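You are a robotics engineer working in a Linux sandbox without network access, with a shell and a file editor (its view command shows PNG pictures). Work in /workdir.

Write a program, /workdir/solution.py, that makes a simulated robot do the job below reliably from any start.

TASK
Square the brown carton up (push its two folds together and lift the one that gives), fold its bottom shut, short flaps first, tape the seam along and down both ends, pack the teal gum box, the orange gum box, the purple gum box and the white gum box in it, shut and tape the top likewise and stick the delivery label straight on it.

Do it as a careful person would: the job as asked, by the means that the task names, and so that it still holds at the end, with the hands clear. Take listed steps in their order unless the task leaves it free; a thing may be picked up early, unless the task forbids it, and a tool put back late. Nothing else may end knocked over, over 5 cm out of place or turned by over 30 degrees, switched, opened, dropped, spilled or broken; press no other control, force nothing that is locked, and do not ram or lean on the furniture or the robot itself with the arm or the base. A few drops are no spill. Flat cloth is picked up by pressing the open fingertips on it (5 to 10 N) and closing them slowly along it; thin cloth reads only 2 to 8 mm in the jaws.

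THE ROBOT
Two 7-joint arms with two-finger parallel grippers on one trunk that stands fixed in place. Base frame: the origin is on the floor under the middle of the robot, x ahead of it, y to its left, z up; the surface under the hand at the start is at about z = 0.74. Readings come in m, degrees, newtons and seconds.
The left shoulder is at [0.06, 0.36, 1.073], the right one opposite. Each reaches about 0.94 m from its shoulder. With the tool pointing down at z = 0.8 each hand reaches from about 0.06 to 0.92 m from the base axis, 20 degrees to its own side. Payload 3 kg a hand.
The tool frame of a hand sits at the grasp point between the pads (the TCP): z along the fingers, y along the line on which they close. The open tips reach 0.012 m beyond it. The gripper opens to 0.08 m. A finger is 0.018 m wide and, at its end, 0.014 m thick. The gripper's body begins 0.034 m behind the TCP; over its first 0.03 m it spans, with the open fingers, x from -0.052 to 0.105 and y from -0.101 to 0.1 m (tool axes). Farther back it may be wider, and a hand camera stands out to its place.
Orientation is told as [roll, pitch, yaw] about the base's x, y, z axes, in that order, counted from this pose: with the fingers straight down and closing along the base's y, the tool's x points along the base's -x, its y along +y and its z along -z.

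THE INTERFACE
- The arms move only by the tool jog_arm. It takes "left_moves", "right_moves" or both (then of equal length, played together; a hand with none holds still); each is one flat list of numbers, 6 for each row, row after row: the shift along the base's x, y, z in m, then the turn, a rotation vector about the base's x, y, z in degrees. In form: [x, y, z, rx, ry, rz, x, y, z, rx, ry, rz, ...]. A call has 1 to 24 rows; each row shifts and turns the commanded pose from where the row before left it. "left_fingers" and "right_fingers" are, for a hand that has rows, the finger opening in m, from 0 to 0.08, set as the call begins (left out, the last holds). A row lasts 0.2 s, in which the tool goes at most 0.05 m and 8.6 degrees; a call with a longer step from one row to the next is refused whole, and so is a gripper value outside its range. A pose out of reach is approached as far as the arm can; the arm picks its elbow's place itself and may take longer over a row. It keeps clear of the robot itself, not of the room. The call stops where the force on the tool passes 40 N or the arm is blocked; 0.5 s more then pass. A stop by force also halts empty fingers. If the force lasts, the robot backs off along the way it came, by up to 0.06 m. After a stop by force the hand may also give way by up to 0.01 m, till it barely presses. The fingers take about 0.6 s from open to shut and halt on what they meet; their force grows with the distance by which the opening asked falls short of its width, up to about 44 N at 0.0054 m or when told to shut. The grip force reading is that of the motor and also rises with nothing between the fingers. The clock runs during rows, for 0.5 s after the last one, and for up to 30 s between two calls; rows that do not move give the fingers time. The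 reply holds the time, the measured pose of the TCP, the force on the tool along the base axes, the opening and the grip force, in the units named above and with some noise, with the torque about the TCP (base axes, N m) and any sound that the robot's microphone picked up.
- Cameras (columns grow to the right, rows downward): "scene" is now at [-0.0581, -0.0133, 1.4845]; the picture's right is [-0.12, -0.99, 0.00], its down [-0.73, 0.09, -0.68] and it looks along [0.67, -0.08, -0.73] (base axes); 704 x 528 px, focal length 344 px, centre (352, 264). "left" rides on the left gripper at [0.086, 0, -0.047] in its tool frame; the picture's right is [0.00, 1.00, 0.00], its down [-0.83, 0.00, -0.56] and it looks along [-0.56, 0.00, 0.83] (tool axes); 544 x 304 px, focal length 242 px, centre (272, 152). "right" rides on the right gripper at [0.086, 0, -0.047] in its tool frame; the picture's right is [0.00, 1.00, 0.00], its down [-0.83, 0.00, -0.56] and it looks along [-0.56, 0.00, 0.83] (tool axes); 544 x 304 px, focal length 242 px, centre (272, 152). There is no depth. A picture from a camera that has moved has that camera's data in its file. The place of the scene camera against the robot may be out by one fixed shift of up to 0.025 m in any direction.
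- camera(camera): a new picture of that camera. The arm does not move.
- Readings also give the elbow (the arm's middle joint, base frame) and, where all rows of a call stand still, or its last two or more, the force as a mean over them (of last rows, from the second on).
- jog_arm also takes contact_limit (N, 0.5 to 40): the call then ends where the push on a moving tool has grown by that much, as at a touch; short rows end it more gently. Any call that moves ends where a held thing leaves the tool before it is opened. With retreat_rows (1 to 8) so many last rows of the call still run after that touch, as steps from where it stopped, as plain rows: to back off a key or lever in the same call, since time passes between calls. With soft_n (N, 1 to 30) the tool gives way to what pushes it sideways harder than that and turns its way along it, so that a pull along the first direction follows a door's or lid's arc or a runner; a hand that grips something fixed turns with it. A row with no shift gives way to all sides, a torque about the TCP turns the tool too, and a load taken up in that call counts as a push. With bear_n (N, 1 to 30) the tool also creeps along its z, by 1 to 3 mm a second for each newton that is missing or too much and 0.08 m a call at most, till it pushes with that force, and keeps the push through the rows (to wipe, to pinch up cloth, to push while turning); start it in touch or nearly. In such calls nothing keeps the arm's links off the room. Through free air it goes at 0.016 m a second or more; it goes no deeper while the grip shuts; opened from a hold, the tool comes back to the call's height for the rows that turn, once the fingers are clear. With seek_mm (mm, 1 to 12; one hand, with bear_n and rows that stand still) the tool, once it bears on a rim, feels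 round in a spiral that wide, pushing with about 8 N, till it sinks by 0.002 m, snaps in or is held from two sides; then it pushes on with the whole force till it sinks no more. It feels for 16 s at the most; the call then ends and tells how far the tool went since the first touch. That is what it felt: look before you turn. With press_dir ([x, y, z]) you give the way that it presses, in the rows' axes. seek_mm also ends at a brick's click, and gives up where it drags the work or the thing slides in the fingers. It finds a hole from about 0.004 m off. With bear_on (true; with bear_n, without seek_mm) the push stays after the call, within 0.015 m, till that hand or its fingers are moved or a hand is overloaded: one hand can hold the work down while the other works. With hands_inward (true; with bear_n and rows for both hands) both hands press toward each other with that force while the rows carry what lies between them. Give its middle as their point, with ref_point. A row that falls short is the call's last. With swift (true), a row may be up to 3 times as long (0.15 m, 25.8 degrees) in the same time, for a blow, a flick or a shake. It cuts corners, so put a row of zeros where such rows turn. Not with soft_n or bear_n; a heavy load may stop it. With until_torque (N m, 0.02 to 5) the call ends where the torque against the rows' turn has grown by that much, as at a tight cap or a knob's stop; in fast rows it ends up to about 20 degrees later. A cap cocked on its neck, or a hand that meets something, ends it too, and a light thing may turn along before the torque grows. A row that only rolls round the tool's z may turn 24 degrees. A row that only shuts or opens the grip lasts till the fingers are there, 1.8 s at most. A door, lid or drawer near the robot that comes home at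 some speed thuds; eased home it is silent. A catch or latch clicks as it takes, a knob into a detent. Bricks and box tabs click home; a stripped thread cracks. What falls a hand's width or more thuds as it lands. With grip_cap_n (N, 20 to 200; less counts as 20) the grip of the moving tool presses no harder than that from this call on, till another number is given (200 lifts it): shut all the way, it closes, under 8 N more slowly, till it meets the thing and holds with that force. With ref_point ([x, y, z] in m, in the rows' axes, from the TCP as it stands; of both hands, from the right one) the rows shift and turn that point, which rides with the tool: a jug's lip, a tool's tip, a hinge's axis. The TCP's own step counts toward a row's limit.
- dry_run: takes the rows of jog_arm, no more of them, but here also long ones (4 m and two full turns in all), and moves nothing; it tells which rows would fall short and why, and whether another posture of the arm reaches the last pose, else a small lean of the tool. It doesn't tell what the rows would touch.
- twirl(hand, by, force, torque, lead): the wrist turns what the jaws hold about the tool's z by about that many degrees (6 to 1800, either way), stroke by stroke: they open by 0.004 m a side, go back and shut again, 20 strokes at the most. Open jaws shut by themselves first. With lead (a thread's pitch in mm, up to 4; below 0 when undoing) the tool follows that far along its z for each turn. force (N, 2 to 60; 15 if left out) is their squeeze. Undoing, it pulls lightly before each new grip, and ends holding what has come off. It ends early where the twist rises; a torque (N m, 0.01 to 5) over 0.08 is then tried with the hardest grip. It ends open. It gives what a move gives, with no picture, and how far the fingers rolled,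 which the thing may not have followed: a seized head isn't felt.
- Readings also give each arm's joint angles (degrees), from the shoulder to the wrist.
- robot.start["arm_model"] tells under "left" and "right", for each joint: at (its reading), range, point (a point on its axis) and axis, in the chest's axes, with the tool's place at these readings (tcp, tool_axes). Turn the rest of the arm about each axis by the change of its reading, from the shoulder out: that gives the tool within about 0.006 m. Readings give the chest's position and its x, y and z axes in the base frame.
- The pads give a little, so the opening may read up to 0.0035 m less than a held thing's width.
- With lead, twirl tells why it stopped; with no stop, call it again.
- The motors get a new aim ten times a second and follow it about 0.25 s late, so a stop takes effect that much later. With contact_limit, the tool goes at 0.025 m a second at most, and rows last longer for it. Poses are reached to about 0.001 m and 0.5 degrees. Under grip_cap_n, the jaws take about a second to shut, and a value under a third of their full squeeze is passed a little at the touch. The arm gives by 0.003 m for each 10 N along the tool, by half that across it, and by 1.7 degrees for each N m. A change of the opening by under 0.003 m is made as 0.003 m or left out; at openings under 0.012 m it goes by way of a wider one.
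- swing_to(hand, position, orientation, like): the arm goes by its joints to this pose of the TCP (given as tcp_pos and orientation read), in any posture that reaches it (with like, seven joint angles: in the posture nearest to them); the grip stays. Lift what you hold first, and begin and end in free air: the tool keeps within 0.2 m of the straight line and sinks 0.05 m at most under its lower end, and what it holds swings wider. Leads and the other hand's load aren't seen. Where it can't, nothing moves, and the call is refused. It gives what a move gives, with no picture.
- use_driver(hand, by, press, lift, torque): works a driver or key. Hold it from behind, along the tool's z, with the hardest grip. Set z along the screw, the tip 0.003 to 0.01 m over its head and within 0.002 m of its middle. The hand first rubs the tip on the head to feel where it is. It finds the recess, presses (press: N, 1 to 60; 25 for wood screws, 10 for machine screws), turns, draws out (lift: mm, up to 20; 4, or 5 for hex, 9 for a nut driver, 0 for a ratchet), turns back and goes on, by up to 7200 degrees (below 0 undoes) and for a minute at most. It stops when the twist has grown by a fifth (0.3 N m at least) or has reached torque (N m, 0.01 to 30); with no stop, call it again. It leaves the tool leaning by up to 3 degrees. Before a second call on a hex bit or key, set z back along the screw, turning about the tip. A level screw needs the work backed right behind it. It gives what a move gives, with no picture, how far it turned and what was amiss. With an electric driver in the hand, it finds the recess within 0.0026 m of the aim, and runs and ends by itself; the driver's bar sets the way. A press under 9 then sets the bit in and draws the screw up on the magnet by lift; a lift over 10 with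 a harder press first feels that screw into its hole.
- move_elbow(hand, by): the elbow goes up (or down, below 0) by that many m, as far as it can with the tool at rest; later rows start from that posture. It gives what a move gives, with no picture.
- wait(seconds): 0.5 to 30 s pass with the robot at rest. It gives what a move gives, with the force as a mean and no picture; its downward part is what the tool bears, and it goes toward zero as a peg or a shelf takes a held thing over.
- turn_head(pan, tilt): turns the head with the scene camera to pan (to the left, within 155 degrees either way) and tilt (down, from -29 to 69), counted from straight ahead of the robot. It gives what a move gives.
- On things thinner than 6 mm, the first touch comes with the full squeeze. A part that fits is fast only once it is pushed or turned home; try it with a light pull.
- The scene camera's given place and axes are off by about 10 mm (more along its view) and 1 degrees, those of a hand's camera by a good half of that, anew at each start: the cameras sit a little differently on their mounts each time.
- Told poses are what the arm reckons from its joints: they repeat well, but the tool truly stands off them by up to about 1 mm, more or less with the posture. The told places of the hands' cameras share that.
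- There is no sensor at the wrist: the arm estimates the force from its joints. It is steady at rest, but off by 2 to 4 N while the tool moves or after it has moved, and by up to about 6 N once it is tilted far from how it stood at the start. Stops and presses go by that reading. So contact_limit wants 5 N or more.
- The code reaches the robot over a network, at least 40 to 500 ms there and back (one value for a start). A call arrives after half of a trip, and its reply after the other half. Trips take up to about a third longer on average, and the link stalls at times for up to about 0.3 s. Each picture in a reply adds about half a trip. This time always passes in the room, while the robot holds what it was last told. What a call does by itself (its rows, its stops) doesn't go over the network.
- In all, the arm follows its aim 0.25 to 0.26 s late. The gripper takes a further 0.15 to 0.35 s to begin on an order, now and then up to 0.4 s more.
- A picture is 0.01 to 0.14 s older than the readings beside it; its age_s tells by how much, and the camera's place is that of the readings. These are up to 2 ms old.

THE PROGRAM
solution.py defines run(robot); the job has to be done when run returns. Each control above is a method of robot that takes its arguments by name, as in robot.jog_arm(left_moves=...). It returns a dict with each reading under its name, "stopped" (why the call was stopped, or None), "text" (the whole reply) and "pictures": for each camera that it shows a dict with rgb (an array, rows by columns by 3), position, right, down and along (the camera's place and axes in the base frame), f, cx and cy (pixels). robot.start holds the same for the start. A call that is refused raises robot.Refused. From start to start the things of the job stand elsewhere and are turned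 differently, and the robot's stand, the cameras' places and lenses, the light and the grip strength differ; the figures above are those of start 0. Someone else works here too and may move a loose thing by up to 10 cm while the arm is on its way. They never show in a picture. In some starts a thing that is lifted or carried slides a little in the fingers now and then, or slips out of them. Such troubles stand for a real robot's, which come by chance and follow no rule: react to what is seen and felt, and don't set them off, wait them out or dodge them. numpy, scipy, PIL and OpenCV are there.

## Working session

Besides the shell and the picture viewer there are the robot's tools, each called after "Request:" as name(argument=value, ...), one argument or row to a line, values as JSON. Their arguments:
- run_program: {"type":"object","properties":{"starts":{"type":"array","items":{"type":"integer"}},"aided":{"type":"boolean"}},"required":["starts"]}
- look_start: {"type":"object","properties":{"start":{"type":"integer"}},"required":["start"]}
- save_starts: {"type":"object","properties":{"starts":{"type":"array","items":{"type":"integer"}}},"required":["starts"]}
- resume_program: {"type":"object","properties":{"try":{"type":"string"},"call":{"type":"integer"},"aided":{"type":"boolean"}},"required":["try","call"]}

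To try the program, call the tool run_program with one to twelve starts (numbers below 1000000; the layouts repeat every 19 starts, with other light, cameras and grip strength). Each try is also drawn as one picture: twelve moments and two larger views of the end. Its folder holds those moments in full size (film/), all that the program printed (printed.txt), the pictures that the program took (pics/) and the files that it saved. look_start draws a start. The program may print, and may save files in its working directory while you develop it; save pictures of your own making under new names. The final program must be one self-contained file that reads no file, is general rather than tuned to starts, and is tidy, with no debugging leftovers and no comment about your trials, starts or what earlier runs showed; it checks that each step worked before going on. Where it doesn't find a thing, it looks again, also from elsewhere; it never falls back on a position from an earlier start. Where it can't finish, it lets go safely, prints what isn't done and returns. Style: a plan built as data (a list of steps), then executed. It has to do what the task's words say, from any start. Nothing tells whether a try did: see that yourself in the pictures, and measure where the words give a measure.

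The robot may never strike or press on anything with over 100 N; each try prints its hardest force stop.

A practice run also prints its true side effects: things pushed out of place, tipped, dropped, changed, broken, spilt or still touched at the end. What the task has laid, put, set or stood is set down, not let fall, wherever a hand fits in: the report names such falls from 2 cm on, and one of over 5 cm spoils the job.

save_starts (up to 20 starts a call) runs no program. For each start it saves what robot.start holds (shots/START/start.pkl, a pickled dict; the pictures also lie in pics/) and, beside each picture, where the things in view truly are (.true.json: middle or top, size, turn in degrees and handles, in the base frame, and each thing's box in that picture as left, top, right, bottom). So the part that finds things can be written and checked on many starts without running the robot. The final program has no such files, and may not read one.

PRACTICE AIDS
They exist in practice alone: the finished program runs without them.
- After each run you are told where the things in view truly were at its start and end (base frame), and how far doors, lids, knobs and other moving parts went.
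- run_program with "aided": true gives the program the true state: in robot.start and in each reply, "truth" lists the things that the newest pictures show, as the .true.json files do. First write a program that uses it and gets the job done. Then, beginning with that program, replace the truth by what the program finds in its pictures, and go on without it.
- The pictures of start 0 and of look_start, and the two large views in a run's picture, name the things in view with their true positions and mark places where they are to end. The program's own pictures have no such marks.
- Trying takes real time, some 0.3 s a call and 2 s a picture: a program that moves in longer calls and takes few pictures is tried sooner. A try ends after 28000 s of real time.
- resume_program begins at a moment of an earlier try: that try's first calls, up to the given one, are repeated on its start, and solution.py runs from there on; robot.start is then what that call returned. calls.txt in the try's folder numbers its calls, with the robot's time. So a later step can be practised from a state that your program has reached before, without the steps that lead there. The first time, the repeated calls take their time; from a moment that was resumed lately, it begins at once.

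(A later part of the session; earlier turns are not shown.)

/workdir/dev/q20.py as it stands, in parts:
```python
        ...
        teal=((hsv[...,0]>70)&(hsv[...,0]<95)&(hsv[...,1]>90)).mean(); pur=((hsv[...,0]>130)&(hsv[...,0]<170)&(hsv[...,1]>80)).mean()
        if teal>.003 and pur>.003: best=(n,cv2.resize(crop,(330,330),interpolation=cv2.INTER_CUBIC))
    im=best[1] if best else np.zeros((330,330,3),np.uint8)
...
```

View /workdir/v/packed069.png

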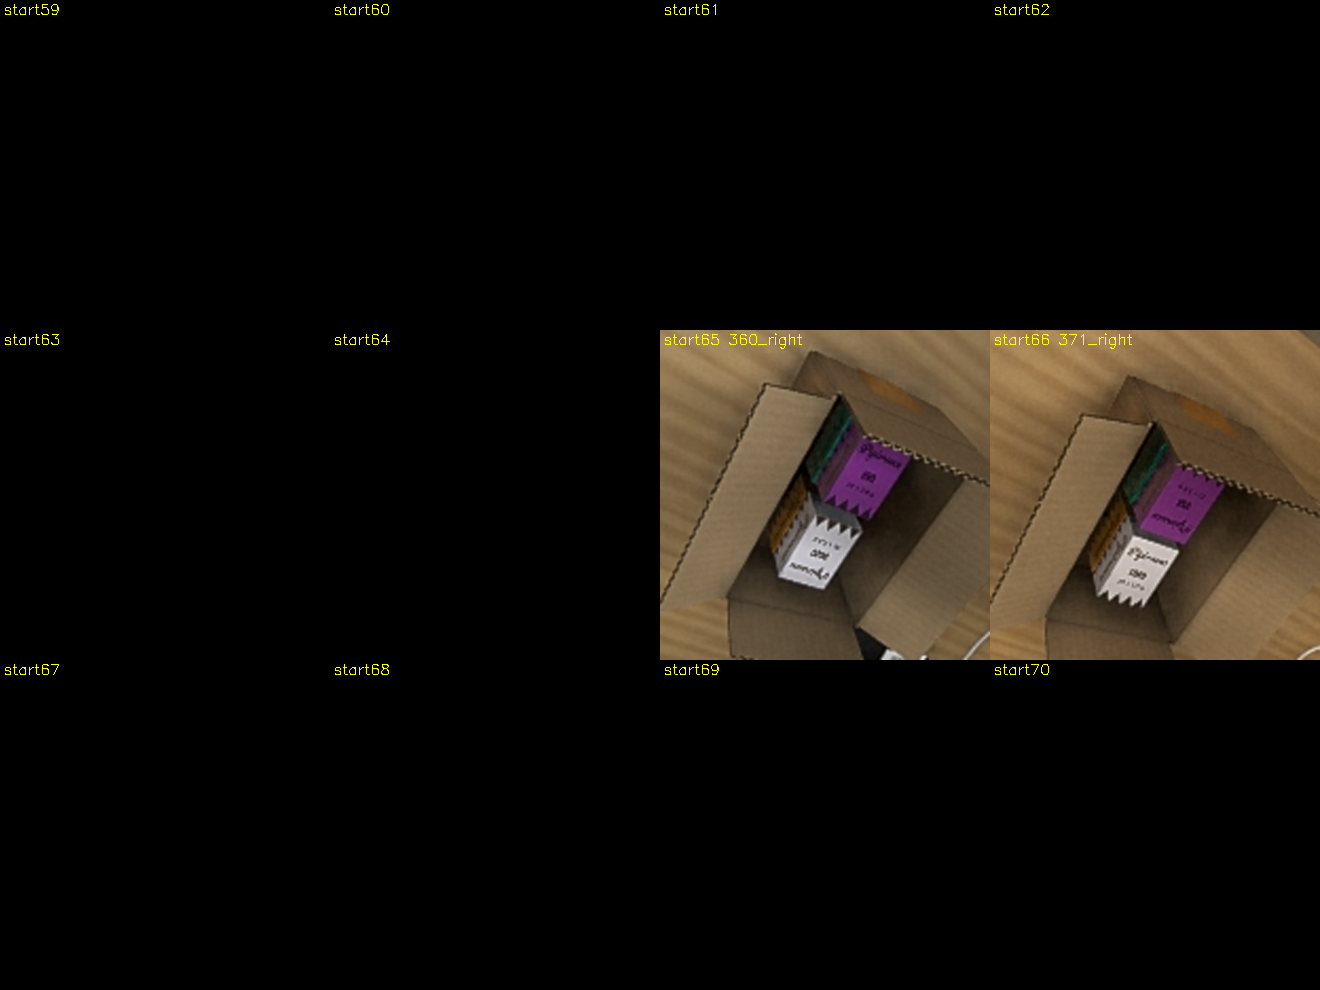

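```bash
cd /workdir; sed -i "s/if teal>.003 and pur>.003/if pur>.006 and n.endswith('right')/" dev/q20.py; python3 dev/q20.py 069
```

```text
(no output)
```

View /workdir/v/packed069.png

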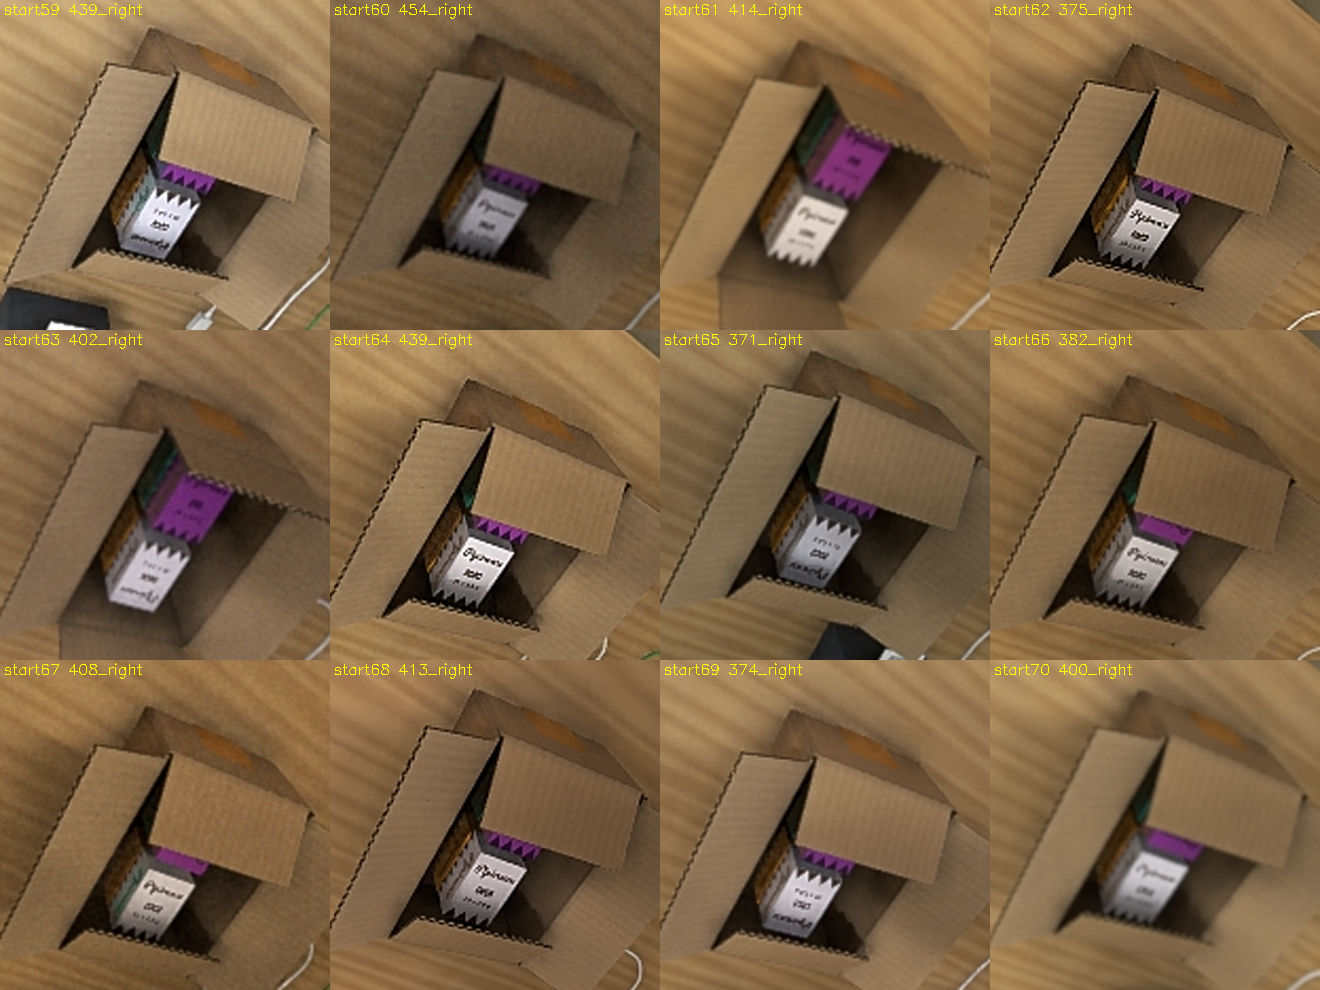

